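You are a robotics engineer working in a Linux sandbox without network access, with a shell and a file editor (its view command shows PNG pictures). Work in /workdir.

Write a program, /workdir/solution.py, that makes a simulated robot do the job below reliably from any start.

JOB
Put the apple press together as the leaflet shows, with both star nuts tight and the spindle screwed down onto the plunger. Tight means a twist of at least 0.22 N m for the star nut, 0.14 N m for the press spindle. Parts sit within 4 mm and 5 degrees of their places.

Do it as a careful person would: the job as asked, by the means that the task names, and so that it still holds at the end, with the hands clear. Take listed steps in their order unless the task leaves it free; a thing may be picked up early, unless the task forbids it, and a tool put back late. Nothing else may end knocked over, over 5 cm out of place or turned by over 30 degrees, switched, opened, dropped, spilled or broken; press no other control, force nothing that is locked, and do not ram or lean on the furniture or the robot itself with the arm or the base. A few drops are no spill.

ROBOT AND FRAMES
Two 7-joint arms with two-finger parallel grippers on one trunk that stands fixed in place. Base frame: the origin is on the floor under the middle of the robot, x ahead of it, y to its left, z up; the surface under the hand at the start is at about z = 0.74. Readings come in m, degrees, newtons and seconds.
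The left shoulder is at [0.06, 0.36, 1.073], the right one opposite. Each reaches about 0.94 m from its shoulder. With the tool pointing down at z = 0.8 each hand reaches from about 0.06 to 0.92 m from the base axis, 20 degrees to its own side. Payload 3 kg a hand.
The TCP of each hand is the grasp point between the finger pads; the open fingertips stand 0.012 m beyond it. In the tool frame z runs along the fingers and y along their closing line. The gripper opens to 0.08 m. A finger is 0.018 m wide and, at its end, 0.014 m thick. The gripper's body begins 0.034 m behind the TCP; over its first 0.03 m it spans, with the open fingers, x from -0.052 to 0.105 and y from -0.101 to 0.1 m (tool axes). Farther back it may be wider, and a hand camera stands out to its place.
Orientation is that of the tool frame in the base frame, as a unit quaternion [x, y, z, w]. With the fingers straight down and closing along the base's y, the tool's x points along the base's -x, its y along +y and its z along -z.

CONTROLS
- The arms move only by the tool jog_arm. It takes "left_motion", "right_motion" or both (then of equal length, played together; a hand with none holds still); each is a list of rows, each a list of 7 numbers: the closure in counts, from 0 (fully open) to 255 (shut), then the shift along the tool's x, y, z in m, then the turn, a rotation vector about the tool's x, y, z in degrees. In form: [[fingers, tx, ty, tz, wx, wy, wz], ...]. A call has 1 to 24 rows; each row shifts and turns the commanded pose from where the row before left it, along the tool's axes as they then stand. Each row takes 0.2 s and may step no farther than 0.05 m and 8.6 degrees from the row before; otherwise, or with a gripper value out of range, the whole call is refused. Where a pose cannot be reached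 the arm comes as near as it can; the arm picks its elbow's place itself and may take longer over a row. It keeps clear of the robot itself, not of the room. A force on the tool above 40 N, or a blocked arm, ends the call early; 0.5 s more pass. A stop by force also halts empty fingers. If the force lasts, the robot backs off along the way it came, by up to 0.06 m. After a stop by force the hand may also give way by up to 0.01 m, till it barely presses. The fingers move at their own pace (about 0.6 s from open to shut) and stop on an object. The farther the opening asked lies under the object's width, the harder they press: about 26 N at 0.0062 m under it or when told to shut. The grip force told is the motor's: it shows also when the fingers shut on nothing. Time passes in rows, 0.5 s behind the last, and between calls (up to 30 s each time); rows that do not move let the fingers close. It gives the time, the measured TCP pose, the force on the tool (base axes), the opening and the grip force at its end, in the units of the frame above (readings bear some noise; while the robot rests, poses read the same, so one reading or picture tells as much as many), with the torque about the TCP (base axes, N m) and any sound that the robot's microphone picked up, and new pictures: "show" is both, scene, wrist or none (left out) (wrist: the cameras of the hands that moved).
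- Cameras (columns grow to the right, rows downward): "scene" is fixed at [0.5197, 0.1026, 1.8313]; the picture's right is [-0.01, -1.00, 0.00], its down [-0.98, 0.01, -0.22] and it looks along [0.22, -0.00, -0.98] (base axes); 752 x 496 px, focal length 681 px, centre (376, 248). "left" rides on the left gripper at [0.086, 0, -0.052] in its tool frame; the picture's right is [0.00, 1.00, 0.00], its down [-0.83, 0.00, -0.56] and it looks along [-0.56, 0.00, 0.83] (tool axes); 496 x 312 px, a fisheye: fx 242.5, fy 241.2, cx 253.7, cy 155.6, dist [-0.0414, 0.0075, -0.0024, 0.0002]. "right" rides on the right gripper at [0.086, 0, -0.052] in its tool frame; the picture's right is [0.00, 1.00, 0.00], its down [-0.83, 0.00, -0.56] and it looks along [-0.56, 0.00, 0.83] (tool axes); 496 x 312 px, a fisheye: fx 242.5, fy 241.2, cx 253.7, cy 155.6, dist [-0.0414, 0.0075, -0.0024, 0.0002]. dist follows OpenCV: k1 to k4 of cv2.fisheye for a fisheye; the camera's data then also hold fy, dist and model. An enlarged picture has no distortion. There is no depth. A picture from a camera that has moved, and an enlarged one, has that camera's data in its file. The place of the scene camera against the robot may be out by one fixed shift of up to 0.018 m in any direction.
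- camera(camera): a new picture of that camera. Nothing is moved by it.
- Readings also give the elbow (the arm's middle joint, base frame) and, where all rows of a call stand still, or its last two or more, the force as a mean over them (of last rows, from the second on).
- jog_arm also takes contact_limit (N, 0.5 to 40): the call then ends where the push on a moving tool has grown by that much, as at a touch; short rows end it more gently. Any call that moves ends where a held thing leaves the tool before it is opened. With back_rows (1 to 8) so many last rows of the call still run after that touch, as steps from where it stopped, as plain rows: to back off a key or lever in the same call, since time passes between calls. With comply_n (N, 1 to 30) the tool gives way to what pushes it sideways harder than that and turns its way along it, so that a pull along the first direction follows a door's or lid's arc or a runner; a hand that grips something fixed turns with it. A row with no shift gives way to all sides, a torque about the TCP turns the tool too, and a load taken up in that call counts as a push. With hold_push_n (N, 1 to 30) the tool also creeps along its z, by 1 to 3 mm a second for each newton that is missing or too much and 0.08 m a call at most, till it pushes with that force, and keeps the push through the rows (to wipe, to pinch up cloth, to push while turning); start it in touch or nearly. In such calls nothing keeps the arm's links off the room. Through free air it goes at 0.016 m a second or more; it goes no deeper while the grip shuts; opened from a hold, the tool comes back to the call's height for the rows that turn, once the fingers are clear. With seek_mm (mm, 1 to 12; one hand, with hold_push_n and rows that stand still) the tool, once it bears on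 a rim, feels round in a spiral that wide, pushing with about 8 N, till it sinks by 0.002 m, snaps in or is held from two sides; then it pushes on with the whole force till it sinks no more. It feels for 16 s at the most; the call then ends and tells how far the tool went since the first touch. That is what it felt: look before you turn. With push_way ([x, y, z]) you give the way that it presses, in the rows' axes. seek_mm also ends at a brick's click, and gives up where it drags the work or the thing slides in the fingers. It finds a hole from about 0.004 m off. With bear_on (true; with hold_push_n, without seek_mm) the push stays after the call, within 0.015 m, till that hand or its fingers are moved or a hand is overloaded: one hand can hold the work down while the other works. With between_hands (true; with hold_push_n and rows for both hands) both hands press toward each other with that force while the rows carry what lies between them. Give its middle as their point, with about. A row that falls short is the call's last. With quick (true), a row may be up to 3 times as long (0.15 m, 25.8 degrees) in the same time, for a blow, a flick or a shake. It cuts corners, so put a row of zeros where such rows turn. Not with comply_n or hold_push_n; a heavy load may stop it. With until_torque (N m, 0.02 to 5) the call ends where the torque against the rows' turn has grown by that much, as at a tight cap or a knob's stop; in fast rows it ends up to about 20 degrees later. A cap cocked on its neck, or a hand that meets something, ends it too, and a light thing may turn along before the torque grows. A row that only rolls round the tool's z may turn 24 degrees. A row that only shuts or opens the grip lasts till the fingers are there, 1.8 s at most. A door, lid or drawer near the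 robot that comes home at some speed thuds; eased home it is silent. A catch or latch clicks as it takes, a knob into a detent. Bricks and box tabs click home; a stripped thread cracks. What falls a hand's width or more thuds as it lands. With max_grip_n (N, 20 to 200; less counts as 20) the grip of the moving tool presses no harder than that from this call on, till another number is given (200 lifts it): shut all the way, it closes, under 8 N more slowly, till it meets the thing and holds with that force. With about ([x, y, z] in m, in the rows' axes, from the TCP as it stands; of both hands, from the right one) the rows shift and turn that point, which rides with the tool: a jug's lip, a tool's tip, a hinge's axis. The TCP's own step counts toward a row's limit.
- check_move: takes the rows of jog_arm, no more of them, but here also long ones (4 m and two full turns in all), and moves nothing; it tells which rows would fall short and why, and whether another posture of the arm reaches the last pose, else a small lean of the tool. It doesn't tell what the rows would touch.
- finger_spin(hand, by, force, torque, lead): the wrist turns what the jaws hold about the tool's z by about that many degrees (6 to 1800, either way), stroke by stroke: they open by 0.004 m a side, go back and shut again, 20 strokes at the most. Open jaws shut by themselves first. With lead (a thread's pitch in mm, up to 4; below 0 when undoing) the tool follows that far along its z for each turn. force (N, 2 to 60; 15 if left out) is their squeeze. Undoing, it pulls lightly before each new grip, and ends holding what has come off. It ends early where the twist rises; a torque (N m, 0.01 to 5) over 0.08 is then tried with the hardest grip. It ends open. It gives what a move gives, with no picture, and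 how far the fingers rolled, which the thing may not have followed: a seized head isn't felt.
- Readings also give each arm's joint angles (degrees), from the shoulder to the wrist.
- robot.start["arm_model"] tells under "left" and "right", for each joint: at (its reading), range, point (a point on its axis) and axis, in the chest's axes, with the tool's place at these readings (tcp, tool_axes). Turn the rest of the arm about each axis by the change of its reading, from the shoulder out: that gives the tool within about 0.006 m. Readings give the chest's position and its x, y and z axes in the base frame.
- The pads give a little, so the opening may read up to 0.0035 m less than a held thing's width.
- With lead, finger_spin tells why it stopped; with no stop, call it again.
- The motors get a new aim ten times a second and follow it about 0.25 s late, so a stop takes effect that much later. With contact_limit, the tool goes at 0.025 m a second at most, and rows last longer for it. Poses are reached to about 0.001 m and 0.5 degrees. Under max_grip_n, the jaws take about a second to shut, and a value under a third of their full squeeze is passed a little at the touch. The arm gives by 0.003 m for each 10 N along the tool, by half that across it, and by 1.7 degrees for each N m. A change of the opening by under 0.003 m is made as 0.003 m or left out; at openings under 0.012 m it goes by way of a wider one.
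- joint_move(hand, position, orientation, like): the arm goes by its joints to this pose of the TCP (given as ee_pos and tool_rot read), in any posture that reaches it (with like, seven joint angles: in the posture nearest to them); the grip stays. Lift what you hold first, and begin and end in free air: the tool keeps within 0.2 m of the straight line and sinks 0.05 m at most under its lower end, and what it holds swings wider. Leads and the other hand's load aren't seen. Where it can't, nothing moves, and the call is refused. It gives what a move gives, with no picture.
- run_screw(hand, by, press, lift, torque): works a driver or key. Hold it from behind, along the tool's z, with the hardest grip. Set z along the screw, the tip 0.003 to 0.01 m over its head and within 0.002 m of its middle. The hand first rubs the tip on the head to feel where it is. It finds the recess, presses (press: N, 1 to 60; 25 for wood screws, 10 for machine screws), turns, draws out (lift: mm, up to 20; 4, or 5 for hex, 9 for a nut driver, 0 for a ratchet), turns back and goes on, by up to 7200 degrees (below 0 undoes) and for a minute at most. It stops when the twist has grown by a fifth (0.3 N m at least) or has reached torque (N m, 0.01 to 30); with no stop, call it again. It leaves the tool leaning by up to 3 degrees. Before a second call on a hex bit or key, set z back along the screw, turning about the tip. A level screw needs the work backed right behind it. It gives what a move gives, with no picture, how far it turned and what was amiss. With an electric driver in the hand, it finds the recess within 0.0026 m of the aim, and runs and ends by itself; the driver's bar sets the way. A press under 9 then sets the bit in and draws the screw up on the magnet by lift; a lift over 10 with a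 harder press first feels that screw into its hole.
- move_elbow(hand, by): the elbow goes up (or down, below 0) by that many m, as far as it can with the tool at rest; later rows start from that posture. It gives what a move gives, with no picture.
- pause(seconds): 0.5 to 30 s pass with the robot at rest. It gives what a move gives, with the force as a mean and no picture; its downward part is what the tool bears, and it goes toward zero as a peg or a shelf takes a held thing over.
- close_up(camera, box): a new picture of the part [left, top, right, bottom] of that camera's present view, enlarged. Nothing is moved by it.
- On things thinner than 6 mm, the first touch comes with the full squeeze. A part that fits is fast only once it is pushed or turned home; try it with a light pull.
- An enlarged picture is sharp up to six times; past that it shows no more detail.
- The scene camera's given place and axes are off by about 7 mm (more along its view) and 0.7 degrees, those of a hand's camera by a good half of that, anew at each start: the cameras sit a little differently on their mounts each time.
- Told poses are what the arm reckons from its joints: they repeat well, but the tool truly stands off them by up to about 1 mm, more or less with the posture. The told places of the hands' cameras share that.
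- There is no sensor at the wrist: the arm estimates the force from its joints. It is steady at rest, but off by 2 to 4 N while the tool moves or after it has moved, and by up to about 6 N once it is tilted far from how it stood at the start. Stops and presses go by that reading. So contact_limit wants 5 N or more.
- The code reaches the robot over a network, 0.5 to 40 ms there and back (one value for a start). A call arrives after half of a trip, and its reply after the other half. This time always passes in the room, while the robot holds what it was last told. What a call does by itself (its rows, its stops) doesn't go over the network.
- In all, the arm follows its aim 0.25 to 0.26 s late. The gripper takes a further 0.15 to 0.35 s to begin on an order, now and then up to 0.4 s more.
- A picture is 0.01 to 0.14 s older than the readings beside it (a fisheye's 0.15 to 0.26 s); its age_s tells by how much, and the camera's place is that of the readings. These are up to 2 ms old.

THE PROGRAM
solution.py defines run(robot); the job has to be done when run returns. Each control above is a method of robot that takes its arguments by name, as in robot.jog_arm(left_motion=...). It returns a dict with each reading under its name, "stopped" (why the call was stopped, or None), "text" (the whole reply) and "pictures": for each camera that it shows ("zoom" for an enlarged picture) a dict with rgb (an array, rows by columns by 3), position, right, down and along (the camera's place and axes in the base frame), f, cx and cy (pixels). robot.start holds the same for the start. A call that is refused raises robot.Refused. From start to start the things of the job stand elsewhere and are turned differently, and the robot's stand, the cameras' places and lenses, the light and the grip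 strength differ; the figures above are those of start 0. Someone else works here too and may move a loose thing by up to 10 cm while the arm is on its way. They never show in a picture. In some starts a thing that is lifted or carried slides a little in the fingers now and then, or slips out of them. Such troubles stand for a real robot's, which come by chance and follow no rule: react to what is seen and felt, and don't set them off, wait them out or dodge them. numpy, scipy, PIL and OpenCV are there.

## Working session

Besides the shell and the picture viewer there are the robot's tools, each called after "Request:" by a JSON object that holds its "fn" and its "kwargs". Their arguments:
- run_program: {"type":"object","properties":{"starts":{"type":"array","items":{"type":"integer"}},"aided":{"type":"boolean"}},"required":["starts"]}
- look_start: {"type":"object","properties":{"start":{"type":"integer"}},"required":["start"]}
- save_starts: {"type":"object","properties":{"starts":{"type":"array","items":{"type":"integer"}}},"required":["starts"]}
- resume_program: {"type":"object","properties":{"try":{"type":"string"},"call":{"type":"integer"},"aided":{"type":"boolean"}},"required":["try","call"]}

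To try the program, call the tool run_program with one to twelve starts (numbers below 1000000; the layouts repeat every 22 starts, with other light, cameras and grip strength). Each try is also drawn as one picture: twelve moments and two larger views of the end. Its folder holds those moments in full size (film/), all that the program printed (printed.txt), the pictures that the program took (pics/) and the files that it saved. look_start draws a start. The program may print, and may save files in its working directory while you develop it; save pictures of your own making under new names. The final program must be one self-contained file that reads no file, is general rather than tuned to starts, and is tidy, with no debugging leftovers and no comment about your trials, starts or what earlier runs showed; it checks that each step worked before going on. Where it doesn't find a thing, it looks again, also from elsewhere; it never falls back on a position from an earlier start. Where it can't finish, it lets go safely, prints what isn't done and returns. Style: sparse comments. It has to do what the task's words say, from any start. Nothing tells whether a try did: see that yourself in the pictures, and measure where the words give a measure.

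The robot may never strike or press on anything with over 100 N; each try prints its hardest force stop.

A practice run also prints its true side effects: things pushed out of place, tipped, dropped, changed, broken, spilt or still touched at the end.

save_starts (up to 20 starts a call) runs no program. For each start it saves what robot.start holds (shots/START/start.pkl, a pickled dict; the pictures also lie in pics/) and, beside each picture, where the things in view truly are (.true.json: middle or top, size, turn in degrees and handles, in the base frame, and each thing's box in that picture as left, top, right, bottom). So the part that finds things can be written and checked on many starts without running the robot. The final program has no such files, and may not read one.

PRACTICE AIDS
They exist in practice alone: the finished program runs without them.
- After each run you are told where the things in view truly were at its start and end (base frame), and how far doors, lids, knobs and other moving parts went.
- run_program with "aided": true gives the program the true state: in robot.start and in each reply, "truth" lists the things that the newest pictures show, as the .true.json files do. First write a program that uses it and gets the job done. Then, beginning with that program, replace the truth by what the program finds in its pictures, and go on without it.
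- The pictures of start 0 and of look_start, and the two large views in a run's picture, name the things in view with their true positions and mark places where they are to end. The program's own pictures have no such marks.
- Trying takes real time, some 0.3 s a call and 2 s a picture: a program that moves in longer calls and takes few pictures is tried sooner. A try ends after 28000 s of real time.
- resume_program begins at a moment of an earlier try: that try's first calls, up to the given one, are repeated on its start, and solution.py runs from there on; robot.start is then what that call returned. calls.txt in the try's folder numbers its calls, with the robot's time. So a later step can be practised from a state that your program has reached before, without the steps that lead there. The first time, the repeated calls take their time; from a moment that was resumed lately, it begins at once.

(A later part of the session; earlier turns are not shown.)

Request:
{"fn": "run_program", "kwargs": {"starts": [70,71,72,73,74,75,76,77], "aided": true}}

```text
start 70: the program ran to its end; ended at 522 s after 307 calls; force stops 0; side effects: none; picture: runs/047_start70/film.png
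truly, at the start (base frame, m): juice dish middle [0.64, 0.338, 0.755], turned -87.0 degrees; slatted cage middle [0.816, 0.489, 0.782], turned -121.0 degrees; press plunger middle [0.827, 0.315, 0.798], turned -89.0 degrees; spacer tube middle [0.793, -0.113, 0.851], turned -69.0 degrees; spacer tube middle [0.817, -0.173, 0.851], turned -69.0 degrees; cross beam middle [0.596, -0.08, 0.755], turned -77.0 degrees; star nut middle [0.699, -0.071, 0.751], turned -66.0 degrees; star nut middle [0.686, -0.171, 0.751], turned -88.0 degrees; press spindle middle [0.848, -0.252, 0.792], turned -69.0 degrees; apple press base middle [0.77, 0.11, 0.832], turned -90.0 degrees
truly, at the end (base frame, m): juice dish middle [0.64, 0.338, 0.755], turned -87.0 degrees; slatted cage middle [0.816, 0.489, 0.782], turned -121.0 degrees; press plunger middle [0.827, 0.315, 0.798], turned -89.0 degrees; spacer tube middle [0.758, 0.09, 0.767], turned -121.0 degrees; spacer tube middle [0.77, 0.213, 0.823], turned -78.0 degrees; cross beam middle [0.596, -0.08, 0.755], turned -77.0 degrees; star nut middle [0.699, -0.071, 0.751], turned -66.0 degrees; star nut middle [0.686, -0.171, 0.751], turned -88.0 degrees; press spindle middle [0.848, -0.252, 0.792], turned -69.0 degrees
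trouble: the spacer tube slipped out of the left hand
trouble: the spacer tube slipped out of the right hand
trouble: no way to bring the spacer tube to its place
trouble: no way to bring the spacer tube to its place
trouble: no way to bring the spacer tube to its place
trouble: no way to bring the spacer tube to its place
stopped, as too many attempts failed; not done: spacer tube on its rod

start 71: the program ran to its end; ended at 527 s after 332 calls; force stops 0; side effects: none; picture: runs/047_start71/film.png
truly, at the start (base frame, m): juice dish middle [0.659, 0.337, 0.755], turned -85.0 degrees; slatted cage middle [0.788, 0.511, 0.782], turned -80.0 degrees; press plunger middle [0.853, 0.326, 0.798], turned -107.0 degrees; spacer tube middle [0.804, -0.094, 0.851], turned -84.0 degrees; spacer tube middle [0.811, -0.159, 0.851], turned -84.0 degrees; cross beam middle [0.595, -0.146, 0.755], turned -74.0 degrees; star nut middle [0.699, -0.138, 0.751], turned -119.0 degrees; star nut middle [0.69, -0.204, 0.751], turned -95.0 degrees; press spindle middle [0.82, -0.243, 0.792], turned -84.0 degrees; peg block middle [0.812, -0.169, 0.78], turned -84.0 degrees; apple press base middle [0.77, 0.11, 0.832], turned -90.0 degrees
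truly, at the end (base frame, m): juice dish middle [0.659, 0.337, 0.755], turned -85.0 degrees; slatted cage middle [0.788, 0.511, 0.782], turned -80.0 degrees; press plunger middle [0.853, 0.326, 0.798], turned -107.0 degrees; spacer tube middle [0.77, 0.213, 0.823], turned 158.0 degrees; spacer tube middle [0.921, -0.129, 0.75], turned 79.0 degrees; cross beam middle [0.595, -0.146, 0.755], turned -74.0 degrees; star nut middle [0.699, -0.138, 0.751], turned -119.0 degrees; star nut middle [0.69, -0.204, 0.751], turned -95.0 degrees; press spindle middle [0.82, -0.243, 0.792], turned -84.0 degrees
trouble: the spacer tube has slid to the fingertips
trouble: the spacer tube slipped out of the left hand
trouble: the spacer tube slipped out of the left hand
trouble: no way to bring the spacer tube to its place
trouble: no way to bring the spacer tube to its place
trouble: no way to bring the spacer tube to its place
trouble: no way to bring the spacer tube to its place
stopped, as too many attempts failed; not done: spacer tube on its rod

start 72: the program ran to its end; ended at 430 s after 317 calls; force stops 0; side effects: none; picture: runs/047_start72/film.png
truly, at the start (base frame, m): juice dish middle [0.66, 0.35, 0.755], turned -90.0 degrees; slatted cage middle [0.807, 0.542, 0.782], turned -63.0 degrees; press plunger middle [0.836, 0.385, 0.798], turned -81.0 degrees; spacer tube middle [0.87, -0.159, 0.851], turned -115.0 degrees; spacer tube middle [0.843, -0.218, 0.851], turned -115.0 degrees; cross beam middle [0.609, -0.125, 0.755], turned -107.0 degrees; star nut middle [0.788, -0.072, 0.751], turned -128.0 degrees; star nut middle [0.719, -0.126, 0.751], turned -97.0 degrees; press spindle middle [0.807, -0.295, 0.792], turned -115.0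 degrees; peg block middle [0.839, -0.227, 0.78], turned -115.0 degrees
truly, at the end (base frame, m): juice dish middle [0.66, 0.35, 0.755], turned -90.0 degrees; slatted cage middle [0.807, 0.542, 0.782], turned -63.0 degrees; press plunger middle [0.836, 0.385, 0.798], turned -81.0 degrees; spacer tube middle [0.77, 0.007, 0.823], turned -139.0 degrees; spacer tube middle [0.77, 0.213, 0.823], turned -132.0 degrees; cross beam middle [0.609, -0.125, 0.755], turned -107.0 degrees; star nut middle [0.788, -0.072, 0.751], turned -128.0 degrees; star nut middle [0.719, -0.126, 0.751], turned -97.0 degrees; press spindle middle [0.807, -0.295, 0.792], turned -115.0 degrees
trouble: the spacer tube slipped out of the right hand
trouble: the spacer tube slipped out of the right hand

start 73: the program ran to its end; ended at 471 s after 339 calls; force stops 0; side effects: none; picture: runs/047_start73/film.png
truly, at the start (base frame, m): juice dish middle [0.639, 0.339, 0.755], turned -89.0 degrees; slatted cage middle [0.662, 0.52, 0.782], turned -60.0 degrees; press plunger middle [0.824, 0.354, 0.798], turned -76.0 degrees; spacer tube middle [0.884, -0.126, 0.851], turned -125.0 degrees; spacer tube middle [0.846, -0.178, 0.851], turned -125.0 degrees; cross beam middle [0.616, -0.148, 0.755], turned -84.0 degrees; star nut middle [0.691, -0.093, 0.751], turned -69.0 degrees; star nut middle [0.704, -0.166, 0.751], turned -81.0 degrees; press spindle middle [0.797, -0.248, 0.792], turned -125.0 degrees; apple press base middle [0.77, 0.11, 0.832], turned -90.0 degrees; peg block middle [0.841, -0.187, 0.78], turned -125.0 degrees
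truly, at the end (base frame, m): juice dish middle [0.639, 0.339, 0.755], turned -89.0 degrees; slatted cage middle [0.662, 0.52, 0.782], turned -60.0 degrees; press plunger middle [0.824, 0.354, 0.798], turned -76.0 degrees; spacer tube middle [0.77, 0.008, 0.823], turned -67.0 degrees; spacer tube middle [0.77, 0.213, 0.823], turned 41.0 degrees; cross beam middle [0.616, -0.148, 0.755], turned -84.0 degrees; star nut middle [0.691, -0.093, 0.751], turned -69.0 degrees; star nut middle [0.704, -0.166, 0.751], turned -81.0 degrees; press spindle middle [0.797, -0.248, 0.792], turned -125.0 degrees
trouble: the spacer tube slipped out of the right hand
trouble: the spacer tube slipped out of the right hand

start 74: the program ran to its end; ended at 412 s after 280 calls; force stops 0; side effects: none; picture: runs/047_start74/film.png
truly, at the start (base frame, m): juice dish middle [0.629, 0.343, 0.755], turned -87.0 degrees; slatted cage middle [0.764, 0.522, 0.782], turned -81.0 degrees; press plunger middle [0.82, 0.377, 0.798], turned -91.0 degrees; spacer tube middle [0.797, -0.15, 0.851], turned -86.0 degrees; spacer tube middle [0.802, -0.214, 0.851], turned -86.0 degrees; cross beam middle [0.638, -0.209, 0.755], turned -84.0 degrees; star nut middle [0.722, -0.112, 0.751], turned -102.0 degrees; star nut middle [0.709, -0.209, 0.751], turned -82.0 degrees; press spindle middle [0.809, -0.299, 0.792], turned -86.0 degrees
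truly, at the end (base frame, m): juice dish middle [0.629, 0.343, 0.755], turned -87.0 degrees; slatted cage middle [0.764, 0.522, 0.782], turned -81.0 degrees; press plunger middle [0.82, 0.377, 0.798], turned -91.0 degrees; spacer tube middle [0.769, 0.007, 0.823], turned -173.0 degrees; spacer tube middle [0.77, 0.213, 0.823], turned -58.0 degrees; cross beam middle [0.638, -0.209, 0.755], turned -84.0 degrees; star nut middle [0.722, -0.112, 0.751], turned -102.0 degrees; star nut middle [0.709, -0.209, 0.751], turned -82.0 degrees; press spindle middle [0.809, -0.299, 0.792], turned -86.0 degrees
trouble: the spacer tube slipped out of the left hand
trouble: the spacer tube slipped out of the right hand

start 75: the program ran to its end; ended at 379 s after 230 calls; force stops 0; side effects: none; picture: runs/047_start75/film.png
truly, at the start (base frame, m): juice dish middle [0.636, 0.333, 0.755], turned -91.0 degrees; slatted cage middle [0.71, 0.534, 0.782], turned -117.0 degrees; press plunger middle [0.794, 0.366, 0.798], turned -74.0 degrees; spacer tube middle [0.822, -0.078, 0.851], turned -82.0 degrees; spacer tube middle [0.831, -0.143, 0.851], turned -82.0 degrees; cross beam middle [0.58, -0.144, 0.755], turned -99.0 degrees; star nut middle [0.672, -0.073, 0.751], turned -98.0 degrees; star nut middle [0.667, -0.243, 0.751], turned -96.0 degrees; press spindle middle [0.843, -0.227, 0.792], turned -82.0 degrees; apple press base middle [0.77, 0.11, 0.832], turned -90.0 degrees; peg block middle [0.832, -0.152, 0.78], turned -82.0 degrees
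truly, at the end (base frame, m): juice dish middle [0.636, 0.333, 0.755], turned -91.0 degrees; slatted cage middle [0.71, 0.534, 0.782], turned -117.0 degrees; press plunger middle [0.794, 0.366, 0.798], turned -74.0 degrees; spacer tube middle [0.779, 0.035, 0.767], turned -169.0 degrees; spacer tube middle [0.81, 0.035, 0.767], turned -171.0 degrees; cross beam middle [0.58, -0.144, 0.755], turned -99.0 degrees; star nut middle [0.672, -0.073, 0.751], turned -98.0 degrees; star nut middle [0.667, -0.243, 0.751], turned -96.0 degrees; press spindle middle [0.843, -0.227, 0.792], turned -82.0 degrees
trouble: the spacer tube slipped out of the left hand
trouble: the spacer tube has slid to the fingertips
trouble: the spacer tube slipped out of the right hand
trouble: no way to bring the spacer tube to its place
stopped, as too many attempts failed; not done: spacer tube on its rod, spacer tube on its rod

start 76: the program ran to its end; ended at 471 s after 322 calls; force stops 0; side effects: none; picture: runs/047_start76/film.png
truly, at the start (base frame, m): juice dish middle [0.63, 0.382, 0.755], turned -89.0 degrees; slatted cage middle [0.798, 0.523, 0.782], turned -108.0 degrees; press plunger middle [0.783, 0.341, 0.798], turned -111.0 degrees; spacer tube middle [0.784, -0.079, 0.851], turned -90.0 degrees; spacer tube middle [0.785, -0.144, 0.851], turned -90.0 degrees; cross beam middle [0.621, -0.215, 0.755], turned -97.0 degrees; star nut middle [0.703, -0.083, 0.751], turned -96.0 degrees; star nut middle [0.7, -0.234, 0.751], turned -96.0 degrees; press spindle middle [0.786, -0.229, 0.792], turned -90.0 degrees; peg block middle [0.785, -0.154, 0.78], turned -90.0 degrees; apple press base middle [0.77, 0.11, 0.832], turned -90.0 degrees
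truly, at the end (base frame, m): juice dish middle [0.63, 0.382, 0.755], turned -89.0 degrees; slatted cage middle [0.798, 0.523, 0.782], turned -108.0 degrees; press plunger middle [0.783, 0.341, 0.798], turned -111.0 degrees; spacer tube middle [0.769, 0.213, 0.823], turned -39.0 degrees; spacer tube middle [0.769, 0.007, 0.823], turned -36.0 degrees; cross beam middle [0.621, -0.215, 0.755], turned -97.0 degrees; star nut middle [0.703, -0.083, 0.751], turned -96.0 degrees; star nut middle [0.7, -0.234, 0.751], turned -96.0 degrees; press spindle middle [0.786, -0.229, 0.792], turned -90.0 degrees
trouble: the spacer tube slipped out of the left hand
trouble: the spacer tube slipped out of the left hand

start 77: the program ran to its end; ended at 469 s after 324 calls; force stops 0; side effects: none; picture: runs/047_start77/film.png
truly, at the start (base frame, m): juice dish middle [0.66, 0.345, 0.755], turned -91.0 degrees; slatted cage middle [0.685, 0.524, 0.782], turned -64.0 degrees; press plunger middle [0.807, 0.384, 0.798], turned -89.0 degrees; spacer tube middle [0.802, -0.084, 0.851], turned -86.0 degrees; spacer tube middle [0.807, -0.149, 0.851], turned -86.0 degrees; cross beam middle [0.59, -0.186, 0.755], turned -103.0 degrees; star nut middle [0.679, -0.15, 0.751], turned -129.0 degrees; star nut middle [0.688, -0.237, 0.751], turned -68.0 degrees; press spindle middle [0.813, -0.234, 0.792], turned -86.0 degrees; peg block middle [0.808, -0.159, 0.78], turned -86.0 degrees; apple press base middle [0.77, 0.11, 0.832], turned -90.0 degrees
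truly, at the end (base frame, m): juice dish middle [0.66, 0.345, 0.755], turned -91.0 degrees; slatted cage middle [0.685, 0.524, 0.782], turned -64.0 degrees; press plunger middle [0.807, 0.384, 0.798], turned -89.0 degrees; spacer tube middle [0.77, 0.007, 0.823], turned -157.0 degrees; spacer tube middle [0.77, 0.212, 0.823], turned -158.0 degrees; cross beam middle [0.59, -0.186, 0.755], turned -103.0 degrees; star nut middle [0.679, -0.15, 0.751], turned -129.0 degrees; star nut middle [0.688, -0.237, 0.751], turned -68.0 degrees; press spindle middle [0.813, -0.234, 0.792], turned -86.0 degrees
trouble: the spacer tube slipped out of the left hand
trouble: the spacer tube slipped out of the left hand
```

```bash
cd /workdir && ls && cat build.sh q.sh && wc -l src/*.py && ./q.sh 047 | head -80
```

```text
build.sh
c1.txt
c2.txt
cover.py
dev.py
keep.py
m1.txt
m2.txt
mock.py
mont.py
mounts.pkl
mounts2.pkl
p1.py
p2.py
p3.py
p4.py
pics
q.sh
rep.py
runs
shots
show.sh
showlog.py
solution.py
src
src_v1
start0
sub.py
t1.py
t10.py
t11.py
t12.py
t13.py
t14.py
t2.py
t20.py
t3.py
t30.py
t31.py
t32.py
t4.py
t5.py
t6.py
t7.py
t8.py
t9.py
truth.py
v
#!/bin/bash
cd /workdir
if [ "$1" = final ]; then cat src/[a-i]_*.py > solution.py; else cat src/[a-i]_*.py src/zdev.py $@ > solution.py; fi
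python3 -c "compile(open('solution.py').read(),'solution.py','exec')"
#!/bin/bash
cd /workdir/runs; grep -E "!!|##|END|RELAY|check_move|examine|LOST|stopped in|Error|wrench F${2:+|$2}" $1*/dev.txt | sed -E 's/^[0-9]+_start//; s/\/dev.txt//; s/true-est/t-e/' | grep -v -E "examine star nut \([0-9.,-]+\) lean0.*v(1|2)[0-9]\]" | cut -c1-190
   122 src/a_head.py
   157 src/b_shapes.py
    80 src/c_parts.py
   225 src/d_vision.py
    38 src/e1.py
    58 src/e2.py
    20 src/e3.py
    26 src/e3b.py
    35 src/e4.py
    21 src/e5.py
    14 src/e6.py
    20 src/e7.py
    21 src/e8.py
    59 src/e9.py
   236 src/e_arm.py
   121 src/f_kit.py
   162 src/g_plan.py
   291 src/h_bench.py
   404 src/i_job.py
    27 src/x1.py
    16 src/x2.py
    12 src/x3.py
    18 src/x4.py
    17 src/x5.py
   138 src/xlib.py
   103 src/zdev.py
    28 src/zdrop.py
     7 src/ztube.py
  2476 total
70: 147 ## DROP spacer tube at 7/22 from 807.7,50.6,906.9 w 0.0 -> [('758.0,90.0,767.0', 90), ('817.0,-173.0,851.0', 0)]
70: 147 !! travel: the spacer tube slipped out of the left hand q [] call 109 view 22
70: 167 examine spacer tube (700.6,124.0,765.9) lean90.0 | t-e 0.3,0.1,1.1 tilt 90  [12s c129 v28]
70: 191 ## DROP spacer tube at 2/22 from 816.3,-114.1,921.7 w 0.0 -> [('758.0,90.0,767.0', 90), ('816.0,-129.0,851.0', 0)]
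70: 191 !! travel: the spacer tube slipped out of the right hand q [] call 149 view 31
70: 214 examine spacer tube None  [10s c171 v37]
70: 229 examine spacer tube (815.4,-129.5,784.6) lean0.2 | t-e 0.6,0.3,-0.1 tilt 0  [12s c181 v39]
70: 315 !! choose: no way to bring the spacer tube to its place q [] call 236 view 52
70: 335 examine spacer tube (815.0,55.9,765.8) lean90.0 | t-e 0.0,-0.0,1.3 tilt 90  [12s c250 v58]
70: 357 !! choose: no way to bring the spacer tube to its place q [] call 250 view 58
70: 375 examine spacer tube (700.9,124.1,765.7) lean90.1 | t-e 0.1,0.1,1.4 tilt 90  [7s c274 v64]
70: 394 !! choose: no way to bring the spacer tube to its place q [] call 274 view 64
70: 414 examine spacer tube (814.7,56.2,765.7) lean89.9 | t-e 0.4,-0.3,1.1 tilt 90  [7s c300 v70]
70: 433 !! choose: no way to bring the spacer tube to its place q [] call 300 view 70
70: 441 END undone ['spacer tube on its rod'] calls 307 views 71 robot time 522.1
71: 148 !! pick: the spacer tube has slid to the fingertips q [0.29, 0.58, 0.41, 0.2, 0.2, 0.21] call 107 view 22
71: 167 examine spacer tube (803.5,-95.0,784.1) lean0.1 | t-e 0.5,0.8,0.4 tilt 0  [11s c128 v28]
71: 187 ## DROP spacer tube at 3/22 from 808.8,-17.9,878.5 w 0.0 -> [('806.0,25.0,767.0', 90), ('811.0,-159.0,851.0', 0)]
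71: 187 !! travel: the spacer tube slipped out of the left hand q [] call 148 view 31
71: 209 examine spacer tube (809.3,-41.0,766.9) lean90.0 | t-e -0.0,-0.4,0.0 tilt 90  [9s c168 v37]
71: 229 ## DROP spacer tube at 5/22 from 806.4,-55.2,928.0 w 0.0 -> [('806.0,25.0,767.0', 90), ('921.0,-129.0,750.0', 90)]
71: 229 !! travel: the spacer tube slipped out of the left hand q [] call 188 view 40
71: 251 examine spacer tube (853.1,-116.5,750.4) lean90.1 | t-e 2.7,0.5,-0.3 tilt 90  [8s c210 v46]
71: 330 !! choose: no way to bring the spacer tube to its place q [] call 271 view 59
71: 342 examine spacer tube (854.6,-116.3,750.1) lean90.1 | t-e 1.2,0.4,0.0 tilt 90  [6s c285 v65]
71: 360 !! choose: no way to bring the spacer tube to its place q [] call 285 view 65
71: 372 examine spacer tube (854.8,-116.4,750.0) lean90.1 | t-e 1.0,0.5,0.0 tilt 90  [5s c303 v71]
71: 389 !! choose: no way to bring the spacer tube to its place q [] call 303 view 71
71: 403 examine spacer tube (983.9,-142.4,750.0) lean90.0 | t-e 2.3,0.3,-0.0 tilt 90  [5s c326 v77]
71: 420 !! choose: no way to bring the spacer tube to its place q [] call 326 view 77
71: 426 END undone ['spacer tube on its rod'] calls 332 views 78 robot time 527.5
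72: 123 examine star nut None  [8s c85 v19]
72: 157 examine star nut (718.7,-126.5,740.0) lean0.0 | t-e 0.3,0.5,0.2 tilt 0  [10s c129 v33]
72: 180 ## DROP spacer tube at 8/23 from 808.4,-13.6,904.4 w 0.0 -> [('870.0,-159.0,851.0', 0), ('812.0,-47.0,807.0', 1)]
72: 180 !! travel: the spacer tube slipped out of the right hand q [] call 152 view 36
72: 201 examine spacer tube (811.1,-46.6,740.0) lean0.1 | t-e -0.2,0.5,-0.5 tilt 0  [7s c174 v42]
72: 217 ## DROP spacer tube at 6/21 from 837.7,5.0,887.7 w 0.0 -> [('845.0,-22.0,806.0', 0), ('811.0,-46.0,806.0', 0)]
72: 217 !! travel: the spacer tube slipped out of the right hand q [] call 194 view 45
72: 241 examine spacer tube (845.4,-23.7,740.1) lean0.4 | t-e -0.3,1.2,-0.6 tilt 0  [12s c216 v51]
72: 314 END undone [] calls 317 views 74 robot time 430.3
73: 135 ## DROP spacer tube at 6/23 from 819.8,-23.8,884.8 w 0.0 -> [('884.0,-126.0,851.0', 0), ('746.0,-56.0,750.0', 90)]
73: 135 !! travel: the spacer tube slipped out of the right hand q [] call 106 view 22
73: 153 examine spacer tube (812.5,-54.0,749.6) lean89.9 | t-e -0.1,1.1,0.4 tilt 90  [6s c126 v28]
73: 168 ## DROP spacer tube at 3/21 from 866.5,-30.0,865.5 w 0.0 -> [('794.0,-93.0,750.0', 90), ('742.0,-49.0,750.0', 90)]
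73: 168 !! travel: the spacer tube slipped out of the right hand q [] call 145 view 31
73: 176 refresh spacer tube LOST q0.68 [0s c159 v35]
73: 186 examine spacer tube (808.1,-39.5,750.3) lean90.0 | t-e -0.4,0.8,-0.3 tilt 90  [8s c169 v37]
73: 199 examine spacer tube (859.8,-82.0,750.2) lean89.9 | t-e -0.2,-0.0,-0.3 tilt 90  [8s c179 v39]
73: 215 choose spacer tube right grasp21 cost 4.96 pick(719.2,-53.4,753.2) lean0@9 camdir-171 place(630.9,60.7,830.0) lean90@-45 camdir18 RELAY lean0  [16s c182 v39]
73: 320    check_move: watch left hand would fall short: row 5, 6, 7, 8, 9, 10, 11, 12, 13, 14 (row 5: the arm would meet the other arm; short by 0.028 m and 2.0 degrees; another posture of 
73: 320    check_move: watch left hand would fall short: row 5, 6, 7, 8, 9, 10, 11, 12, 13 (row 5: the arm would meet the other arm; short by 0.025 m and 1.0 degrees; another posture of the 
73: 321    check_move: watch left hand would fall short: row 6, 7, 8, 9, 10, 11, 12, 13 (row 6: the arm would meet the other arm; short by 0.031 m and 1.0 degrees; another posture of the arm
73: 343 END undone [] calls 339 views 72 robot time 471.5
74: 158 ## DROP spacer tube at 5/24 from 805.1,-28.0,889.2 w 0.0 -> [('745.0,4.0,767.0', 90), ('802.0,-214.0,851.0', 0)]
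74: 158 !! travel: the spacer tube slipped out of the left hand q [] call 108 view 22
74: 192 examine spacer tube (789.3,-46.6,767.2) lean90.1 | t-e -0.4,0.7,-0.1 tilt 90  [14s c128 v28]
74: 213 ## DROP spacer tube at 8/25 from 829.7,-55.7,892.4 w 0.0 -> [('745.0,4.0,767.0', 90), ('839.0,-102.0,806.0', 0)]
74: 213 !! travel: the spacer tube slipped out of the right hand q [] call 150 view 31
74: 234 examine spacer tube (840.0,-102.6,740.0) lean0.3 | t-e -0.7,0.6,-0.5 tilt 0  [9s c172 v37]
74: 328 END undone [] calls 280 views 60 robot time 411.8
75: 144 ## DROP spacer tube at 1/18 from 821.6,-18.3,849.3 w 0.0 -> [('784.0,36.0,767.0', 90), ('831.0,-143.0,851.0', 0)]
75: 144 !! travel: the spacer tube slipped out of the left hand q [] call 109 view 22
75: 181 examine spacer tube (769.2,100.4,766.0) lean90.0 | t-e -0.1,0.4,1.0 tilt 90  [16s c132 v28]
75: 202 !! pick: the spacer tube has slid to the fingertips q [0.22, 0.16, 0.09, 0.5, 0.21, 0.54] call 154 view 31
75: 220 examine spacer tube (831.5,-142.6,784.8) lean0.1 | t-e 0.6,0.5,-0.3 tilt 0  [11s c179 v37]
75: 243 ## DROP spacer tube at 5/20 from 814.5,4.1,892.8 w 0.0 -> [('779.0,35.0,767.0', 90), ('810.0,35.0,767.0', 90)]
75: 243 !! travel: the spacer tube slipped out of the right hand q [] call 202 view 40
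75: 267 examine spacer tube (799.6,101.1,766.7) lean90.0 | t-e -0.0,-0.4,0.3 tilt 90  [9s c224 v46]
75: 324 !! choose: no way to bring the spacer tube to its place q [] call 224 view 46
75: 333 END undone ['spacer tube on its rod', 'spacer tube on its rod'] calls 230 views 47 robot time 378.8
76: 151 ## DROP spacer tube at 6/21 from 735.8,19.1,889.1 w 0.0 -> [('731.0,-11.0,824.0', 0), ('785.0,-144.0,851.0', 0)]
76: 151 !! travel: the spacer tube slipped out of the left hand q [] call 112 view 22
76: 179 examine spacer tube (730.9,-10.9,756.1) lean0.3 | t-e -0.1,0.2,0.4 tilt 0  [14s c132 v28]
76: 209 ## DROP spacer tube at 6/23 from 800.7,2.2,897.7 w 0.0 -> [('731.0,-11.0,823.0', 0), ('809.0,37.0,767.0', 90)]
76: 209 !! travel: the spacer tube slipped out of the left hand q [] call 152 view 31
76: 239 examine spacer tube (816.6,-29.8,766.9) lean90.1 | t-e 0.2,0.8,0.2 tilt 90  [13s c176 v37]
76: 304 choose spacer tube left grasp23 cost 5.11 pick(802.5,89.4,769.8) lean0@-83 camdir97 place(623.5,56.5,860.0) lean90@45 camdir108 RELAY lean0  [18s c234 v50]
76: 374 END undone [] calls 322 views 67 robot time 471.3
77: 141 ## DROP spacer tube at 6/21 from 811.6,54.5,905.0 w 0.0 -> [('756.0,90.0,767.0', 90), ('807.0,-149.0,851.0', 0)]
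77: 141 !! travel: the spacer tube slipped out of the left hand q [] call 105 view 22
```

```bash
cd /workdir && cat src/a_head.py src/b_shapes.py src/c_parts.py
```

```text
"""Assembles the apple press with two arms, guided by the wrist cameras."""
import collections
import functools
import itertools
import operator

import cv2
import numpy as np
from scipy.spatial.transform import Rotation

TABLE = 0.74
UP = np.array([0.0, 0.0, 1.0])
DOWN = np.diag([-1.0, 1.0, -1.0])
first = operator.itemgetter(0)


class Trouble(Exception):
    """A step did not work, but may be tried again."""


class GiveUp(Exception):
    """The job cannot be finished."""


# ---------------------------------------------------------------- geometry

def turn(vector):
    return cv2.Rodrigues(np.array(vector, float))[0]


def rotvec(R):
    return Rotation.from_matrix(R).as_rotvec()


def rx(deg):
    return turn([np.radians(deg), 0, 0])


def ry(deg):
    return turn([0, np.radians(deg), 0])


def rz(deg):
    return turn([0, 0, np.radians(deg)])


def norm(v):
    return np.sqrt(np.einsum('...i,...i', v, v))


def unit(v):
    return v / np.maximum(norm(v), 1e-12)[..., None]


def heading(v):
    return np.degrees(np.arctan2(v[1], v[0]))


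def wrap(angle, period=360):
    return (angle + period / 2) % period - period / 2


def span(low, high, step):
    return np.linspace(low, high, int(np.ceil((high - low) / step - 1e-9)) + 1)


def grid(*axes):
    return np.array(list(itertools.product(*axes)), float)


def square(half, step):
    return grid(span(-half, half, step), span(-half, half, step), [0])


def swing(a, b):
    """The smallest rotation that takes direction a to direction b."""
    axis = np.cross(a, b)
    return turn(unit(axis) * np.arctan2(norm(axis), a @ b))


def orient(yaw=0, tilt=0, roll=0):
    """Fingers leaning by tilt toward heading yaw; at roll 0 the camera is on the near side."""
    return rz(yaw) @ ry(-tilt) @ DOWN @ rz(roll)


class Pose:
    def __init__(self, p=(0, 0, 0), R=np.eye(3)):
        self.p, self.R = np.array(p, float), R

    def __matmul__(self, other):
        return Pose(self.at(other.p), self.R @ other.R)

    def inverse(self):
        return Pose(-self.p @ self.R, self.R.T)

    def at(self, points):
        return np.asarray(points, float) @ self.R.T + self.p

    def local(self, points):
        return (points - self.p) @ self.R

    def moved(self, shift):
        return Pose(self.p + shift, self.R)

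    def raised(self, height):
        return self.moved(UP * height)

    def turned(self, R, about):
        return Pose(about + R @ (self.p - about), R @ self.R)

    @property
    def axis(self):
        return self.R[:, 2]

    @property
    def yaw(self):
        return heading(self.R[:, 0])

    @property
    def lean(self):
        return np.degrees(np.arccos(np.clip(self.R[2, 2], -1, 1)))


# ---------------------------------------------------------------- shapes

def loop(points):
    """A closed outline as rows of point and tangent."""
    return np.hstack([points, unit(np.roll(points, -1, 0) - np.roll(points, 1, 0))])


def line(a, b, n):
    a, b = np.asarray(a, float), np.asarray(b, float)
    return np.hstack([a + np.outer((np.arange(n) + 0.5) / n, b - a), np.tile(unit(b - a), (n, 1))])


def circle(r, z, x=0.0, lobes=0, depth=0.0):
    a = np.linspace(0, 2 * np.pi, 48 if lobes else int(np.clip(r * 1500, 16, 64)), endpoint=False)
    r = r - depth * (1 - np.cos(lobes * a)) / 2
    return loop(np.stack([x + r * np.cos(a), r * np.sin(a), np.full(len(a), z)], 1))


def rectangle(length, width, z, corner=0.0):
    sides = []
    for k, (a, b) in enumerate([(length / 2, width / 2), (width / 2, length / 2)] * 2):
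        side = line([corner - a, b, z], [a - corner, b, z], int(np.clip(a * 240, 6, 30)))
        sides.append(np.hstack([side[:, :3] @ rz(90 * k).T, side[:, 3:] @ rz(90 * k).T]))
    return np.vstack(sides)


def outside(*gaps):
    gaps = np.stack(gaps)
    return np.sqrt((np.maximum(gaps, 0) ** 2).sum(0)) + np.minimum(gaps.max(0), 0)


class Drum:
    """An upright cylinder or cone, hollow if it has a wall."""

    def __init__(self, r, z0, z1, x=0.0, top=None, wall=None, outlined=True):
        self.r, self.z0, self.z1, self.x = r, z0, z1, x
        self.top, self.wall, self.outlined = top or r, wall, outlined
        widest = max(r, self.top)
        self.bounds = np.array([[x - widest, -widest, z0], [x + widest, widest, z1]])

    def distance(self, P):
        z = P[..., 2]
        out = np.hypot(P[..., 0] - self.x, P[..., 1]) - np.interp(z, [self.z0, self.z1], [self.r, self.top])
        if self.wall:
            out = np.maximum(out, -out - self.wall)
        return outside(out, np.maximum(self.z0 - z, z - self.z1))

    def surface(self, spacing):
        rings = [(np.interp(z, [self.z0, self.z1], [self.r, self.top]), z) for z in span(self.z0, self.z1, spacing)]
        if not self.wall:
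            rings += [(r, z) for z in (self.z0, self.z1) for r in span(0, self.r, spacing)[:-1]]
        return np.array([[self.x + r * np.cos(a / r), r * np.sin(a / r), z]
                         for r, z in rings if r for a in span(0, 2 * np.pi * r, min(spacing, r))[1:]])

    def outline(self, eye):
        reach = np.hypot(eye[0] - self.x, eye[1])
        if not self.outlined or reach < 1.5 * self.r:
            return []
        half = np.arccos(self.r / reach) * np.array([-1, 1])
        n = int(np.clip((self.z1 - self.z0) * 400, 3, 30))
        return [line([self.x + self.r * np.cos(a), self.r * np.sin(a), self.z0],
                     [self.x + self.top * np.cos(a), self.top * np.sin(a), self.z1], n)
                for a in np.arctan2(eye[1], eye[0] - self.x) + half]


class Star(Drum):
    """A lobed knob with a bevelled top; for clearance it counts as its core."""

    def __init__(self, r, lobes, depth, z0, z1, top):
        super().__init__(r - 0.9 * depth, z0, top - 0.0006)
        self.rims = [circle(r, z, 0, lobes, depth) for z in (z0, z1)]
        self.edges = self.rims + [circle(r - 0.0028, top, 0, lobes, 0.88 * depth)]

    def outline(self, eye):
        rays = self.rims[0][:, :3] - eye
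        bearing = wrap(heading(rays.T) - heading(-eye))
        if np.ptp(bearing) > 90:
            return []
        return [line(self.rims[0][i, :3], self.rims[1][i, :3], 9) for i in (bearing.argmin(), bearing.argmax())]


class Box:
    def __init__(self, x, y, z):
        self.bounds = np.sort([x, y, z]).T

    def distance(self, P):
        return outside(*np.moveaxis(np.maximum(self.bounds[0] - P, P - self.bounds[1]), -1, 0))

    def surface(self, spacing):
        P = grid(*(span(low, high, spacing) for low, high in self.bounds.T))
        return P[self.distance(P) > -1e-6]

    def outline(self, eye):
        return []


def slab(length, width, z0, z1):
    return Box((-length / 2, length / 2), (-width / 2, width / 2), (z0, z1))


class Shape:
    """Solids to keep clear of, edges to look for, and spots inside that show in a known colour."""

    def __init__(self, solids, edges=(), colour=None, spots=None, spacing=0.012):
        self.solids, self.edges, self.colour = solids, list(edges), colour
        self.spots = None if spots is None else spots[::len(spots) // 16 + 1, :3]
        corners = np.vstack([s.bounds for s in solids])
        self.bounds = np.array([corners.min(0), corners.max(0)])
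        self.middle = self.bounds.mean(0)
        self.surface = np.vstack([s.surface(spacing) for s in solids])
        self.radius = norm(self.surface - self.middle).max()

    def distance(self, P):
        return np.min([s.distance(P) for s in self.solids], 0)

    def contours(self, eye):
        return np.vstack(self.edges + [edge for s in self.solids for edge in s.outline(eye)])


class Thing:
    def __init__(self, shape, pose=None):
        self.shape, self.pose = shape, pose

    @property
    def middle(self):
        return self.pose.at(self.shape.middle)

    @property
    def surface(self):
        return self.pose.at(self.shape.surface)

    def clearance(self, P, limit):
        P = self.pose.local(P)
        low, high = self.shape.bounds
        P = P[((P > low - limit) & (P < high + limit)).all(-1)]
        return min(self.shape.distance(P).min(), limit) if len(P) else limit

    def gap(self, other, limit=0.04):
        if norm(self.middle - other.middle) > self.shape.radius + other.shape.radius + limit:
            return limit
        return min(self.clearance(other.surface, limit), other.clearance(self.surface, limit))

    def hides(self, P, eye):
        P, eye = self.pose.local(P), self.pose.local(eye)
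        length = norm(eye - P)
        ray = (eye - P) / length[:, None] + 1e-12
        crossings = (self.shape.bounds[:, None] - P) / ray
        near, far = np.maximum(crossings.min(0).max(1), 0.001), np.minimum(crossings.max(0).min(1), length - 0.02)
        hidden = near < far
        if hidden.any():
            near, far = near[hidden, None], far[hidden, None]
            steps = np.minimum(near + 0.0006 + np.r_[0, np.arange(0.0015, (far - near).max(), 0.003)], far)
            path = P[hidden, None] + ray[hidden, None] * steps[..., None]
            hidden[hidden] = (self.shape.distance(path) < -0.0004).any(1)
        return hidden


# Tests on log(red / green), log(green / blue) and brightness against the picture's median.
COLOURS = {
    'green': lambda rg, gb, v: (rg < 0.0) & (gb > 0.1),
    'red': lambda rg, gb, v: rg > 0.8,
    'black': lambda rg, gb, v: (v < 0.8) & (abs(rg - 0.1) < 0.2) & (gb < 0.33),
    'steel': lambda rg, gb, v: (v > 0.5) & (abs(rg - 0.1) < 0.15) & (gb < 0.33),
    'wood': lambda rg, gb, v: (gb - rg > 0.13) & (rg > 0.1) & (gb > 0.3),
    'paper': lambda rg, gb, v: (v > 1.2) & (abs(rg - 0.1) < 0.15) & (gb < 0.33),
}
RADII = (2, 3, 5, 8, 12)

ROD_X, ROD_TOP, PLATE = 0.1025, 0.184, 0.017
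PEGS, SOCKETS, BLOCK_TOP = (-0.075, -0.01, 0.01, 0.075), (-0.075, 0.075), 0.045
ENDS = (ROD_X, -ROD_X)

BASE = Shape(
    [slab(0.249, 0.159, 0, 0.0156)] + [Drum(0.00425, PLATE, 0.168, x) for x in ENDS]
    + [Drum(0.00495, 0.168, 0.183, x) for x in ENDS]
    + [Box((0.046 * a, 0.059 * a), (0.046 * b, 0.059 * b), (PLATE, 0.025)) for a in (-1, 1) for b in (-1, 1)],
    [rectangle(0.249, 0.159, 0.0156, 0.02)] + [circle(0.0039, ROD_TOP, x) for x in ENDS]
    + [circle(0.00495, 0.168, x) for x in ENDS],
    'green', rectangle(0.22, 0.13, 0.01))
BLOCK = Shape(
    [slab(0.22, 0.07, 0, BLOCK_TOP)] + [Drum(0.005, BLOCK_TOP, 0.08, x, outlined=False) for x in PEGS],
    [rectangle(0.22, 0.07, BLOCK_TOP), rectangle(0.22, 0.07, 0)],
    'wood', rectangle(0.19, 0.04, 0.035))
LEAFLET = Shape([slab(0.42, 0.297, -0.008, 0)], [rectangle(0.42, 0.297, 0)], 'paper', rectangle(0.38, 0.26, 0), 0.03)
DISH = Shape(
    [Drum(0.0695, 0, 0.03, top=0.08, wall=0.0025, outlined=False), Drum(0.069, 0, 0.0035, outlined=False),
     Drum(0.0445, 0.004, 0.0087, top=0.0415, outlined=False)],
    [circle(0.0799, 0.0301), circle(0.0683, 0.0041), circle(0.0418, 0.0091), circle(0.0449, 0.0041)],
    'steel', circle(0.055, 0.002))
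CAGE = Shape(
    [Drum(0.0546, 0, 0.084, wall=0.008)],
    [circle(0.0546, 0.0841), circle(0.0465, 0.0841), circle(0.0465, 0), circle(0.0557, 0.0718), circle(0.0557, 0.0222)],
    'wood', circle(0.05, 0.08))
PLUNGER = Shape(
    [Drum(0.044, 0, 0.013), Drum(0.0171, 0.014, 0.113)],
    [circle(0.044, 0.013), circle(0.044, 0.0005), circle(0.016, 0.1145), circle(0.0171, 0.014), circle(0.0171, 0.113)],
    'wood', circle(0.034, 0.008))
TUBE = Shape(
    [Drum(0.0103, 0, 0.133, wall=0.0045)],
    [circle(r, z) for r in (0.0103, 0.0058) for z in (0, 0.133)])
BEAM = Shape(
    [slab(0.244, 0.036, 0, 0.022), Drum(0.0148, 0.022, 0.0297)],
    [rectangle(0.244, 0.036, 0.0217), rectangle(0.244, 0.036, 0), circle(0.0148, 0.03), circle(0.0071, 0.03)]
    + [circle(0.0056, z, x) for x in ENDS for z in (0, 0.022)]
    + [line([x, y, 0], [x, y, 0.022], 5) for x in (-0.122, 0.122) for y in (-0.018, 0.018)],
    'green', np.vstack([line([0.025 * s, 0, 0.011], [0.09 * s, 0, 0.011], 7) for s in (-1, 1)]))
NUT_KNOB, SPINDLE_KNOB = Star(0.0185, 6, 0.0025, 0.0061, 0.019, 0.0222), Star(0.0277, 5, 0.0037, 0.0779, 0.0928, 0.096)
NUT = Shape(
    [NUT_KNOB, Drum(0.01, 0, 0.006, wall=0.005)],
    NUT_KNOB.edges + [circle(0.01, 0), circle(0.005, 0)],
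    'black', circle(0.009, 0.014))
SPINDLE = Shape(
    [SPINDLE_KNOB, Drum(0.0063, 0.012, 0.075), Drum(0.005, 0, 0.012)],
    SPINDLE_KNOB.edges + [circle(0.005, 0)],
    'red', circle(0.015, 0.087))

PALM = Shape([Box((-0.024, 0.024), (-0.101, 0.101), (-0.07, -0.034)), Box((-0.032, 0.032), (-0.104, 0.104), (-0.115, -0.07))])
BRACKET = Shape([Box((0, x), (-0.022, 0.022), (-0.085, z)) for x, z in ((0.078, -0.035), (0.092, -0.044), (0.106, -0.056))]
                + [Box((-0.052, 0), (-0.035, 0.035), (-0.095, -0.04))])
WRIST = Shape([Drum(0.052, -0.29, -0.115)], spacing=0.02)
FOREARM = Shape([Drum(0.065, -0.06, 0.39)], spacing=0.025)


@functools.cache
def finger_shape(width):
    solids, edges = [], []
    for s in (-1, 1):
        def y(out):
            return s * (width / 2 + out)
        solids += [Box((-0.0087, 0.0087), (y(0), y(0.014)), (-0.005, 0.0115)),
                   Box((-0.01, 0.01), (y(0.0105), y(0.028)), (-0.034, -0.0075))]
        edges += [line([0.00875, y(0.002), 0.0097], [0.00875, y(0.009), 0.0097], 8),
                  line([0.00875, y(0.0088), -0.004], [0.00875, y(0.0087), 0.008], 12),
                  line([-0.00875, y(0.0015), -0.005], [-0.00875, y(0.0085), -0.005], 8)]
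    return Shape(solids, edges, spacing=0.007)
```

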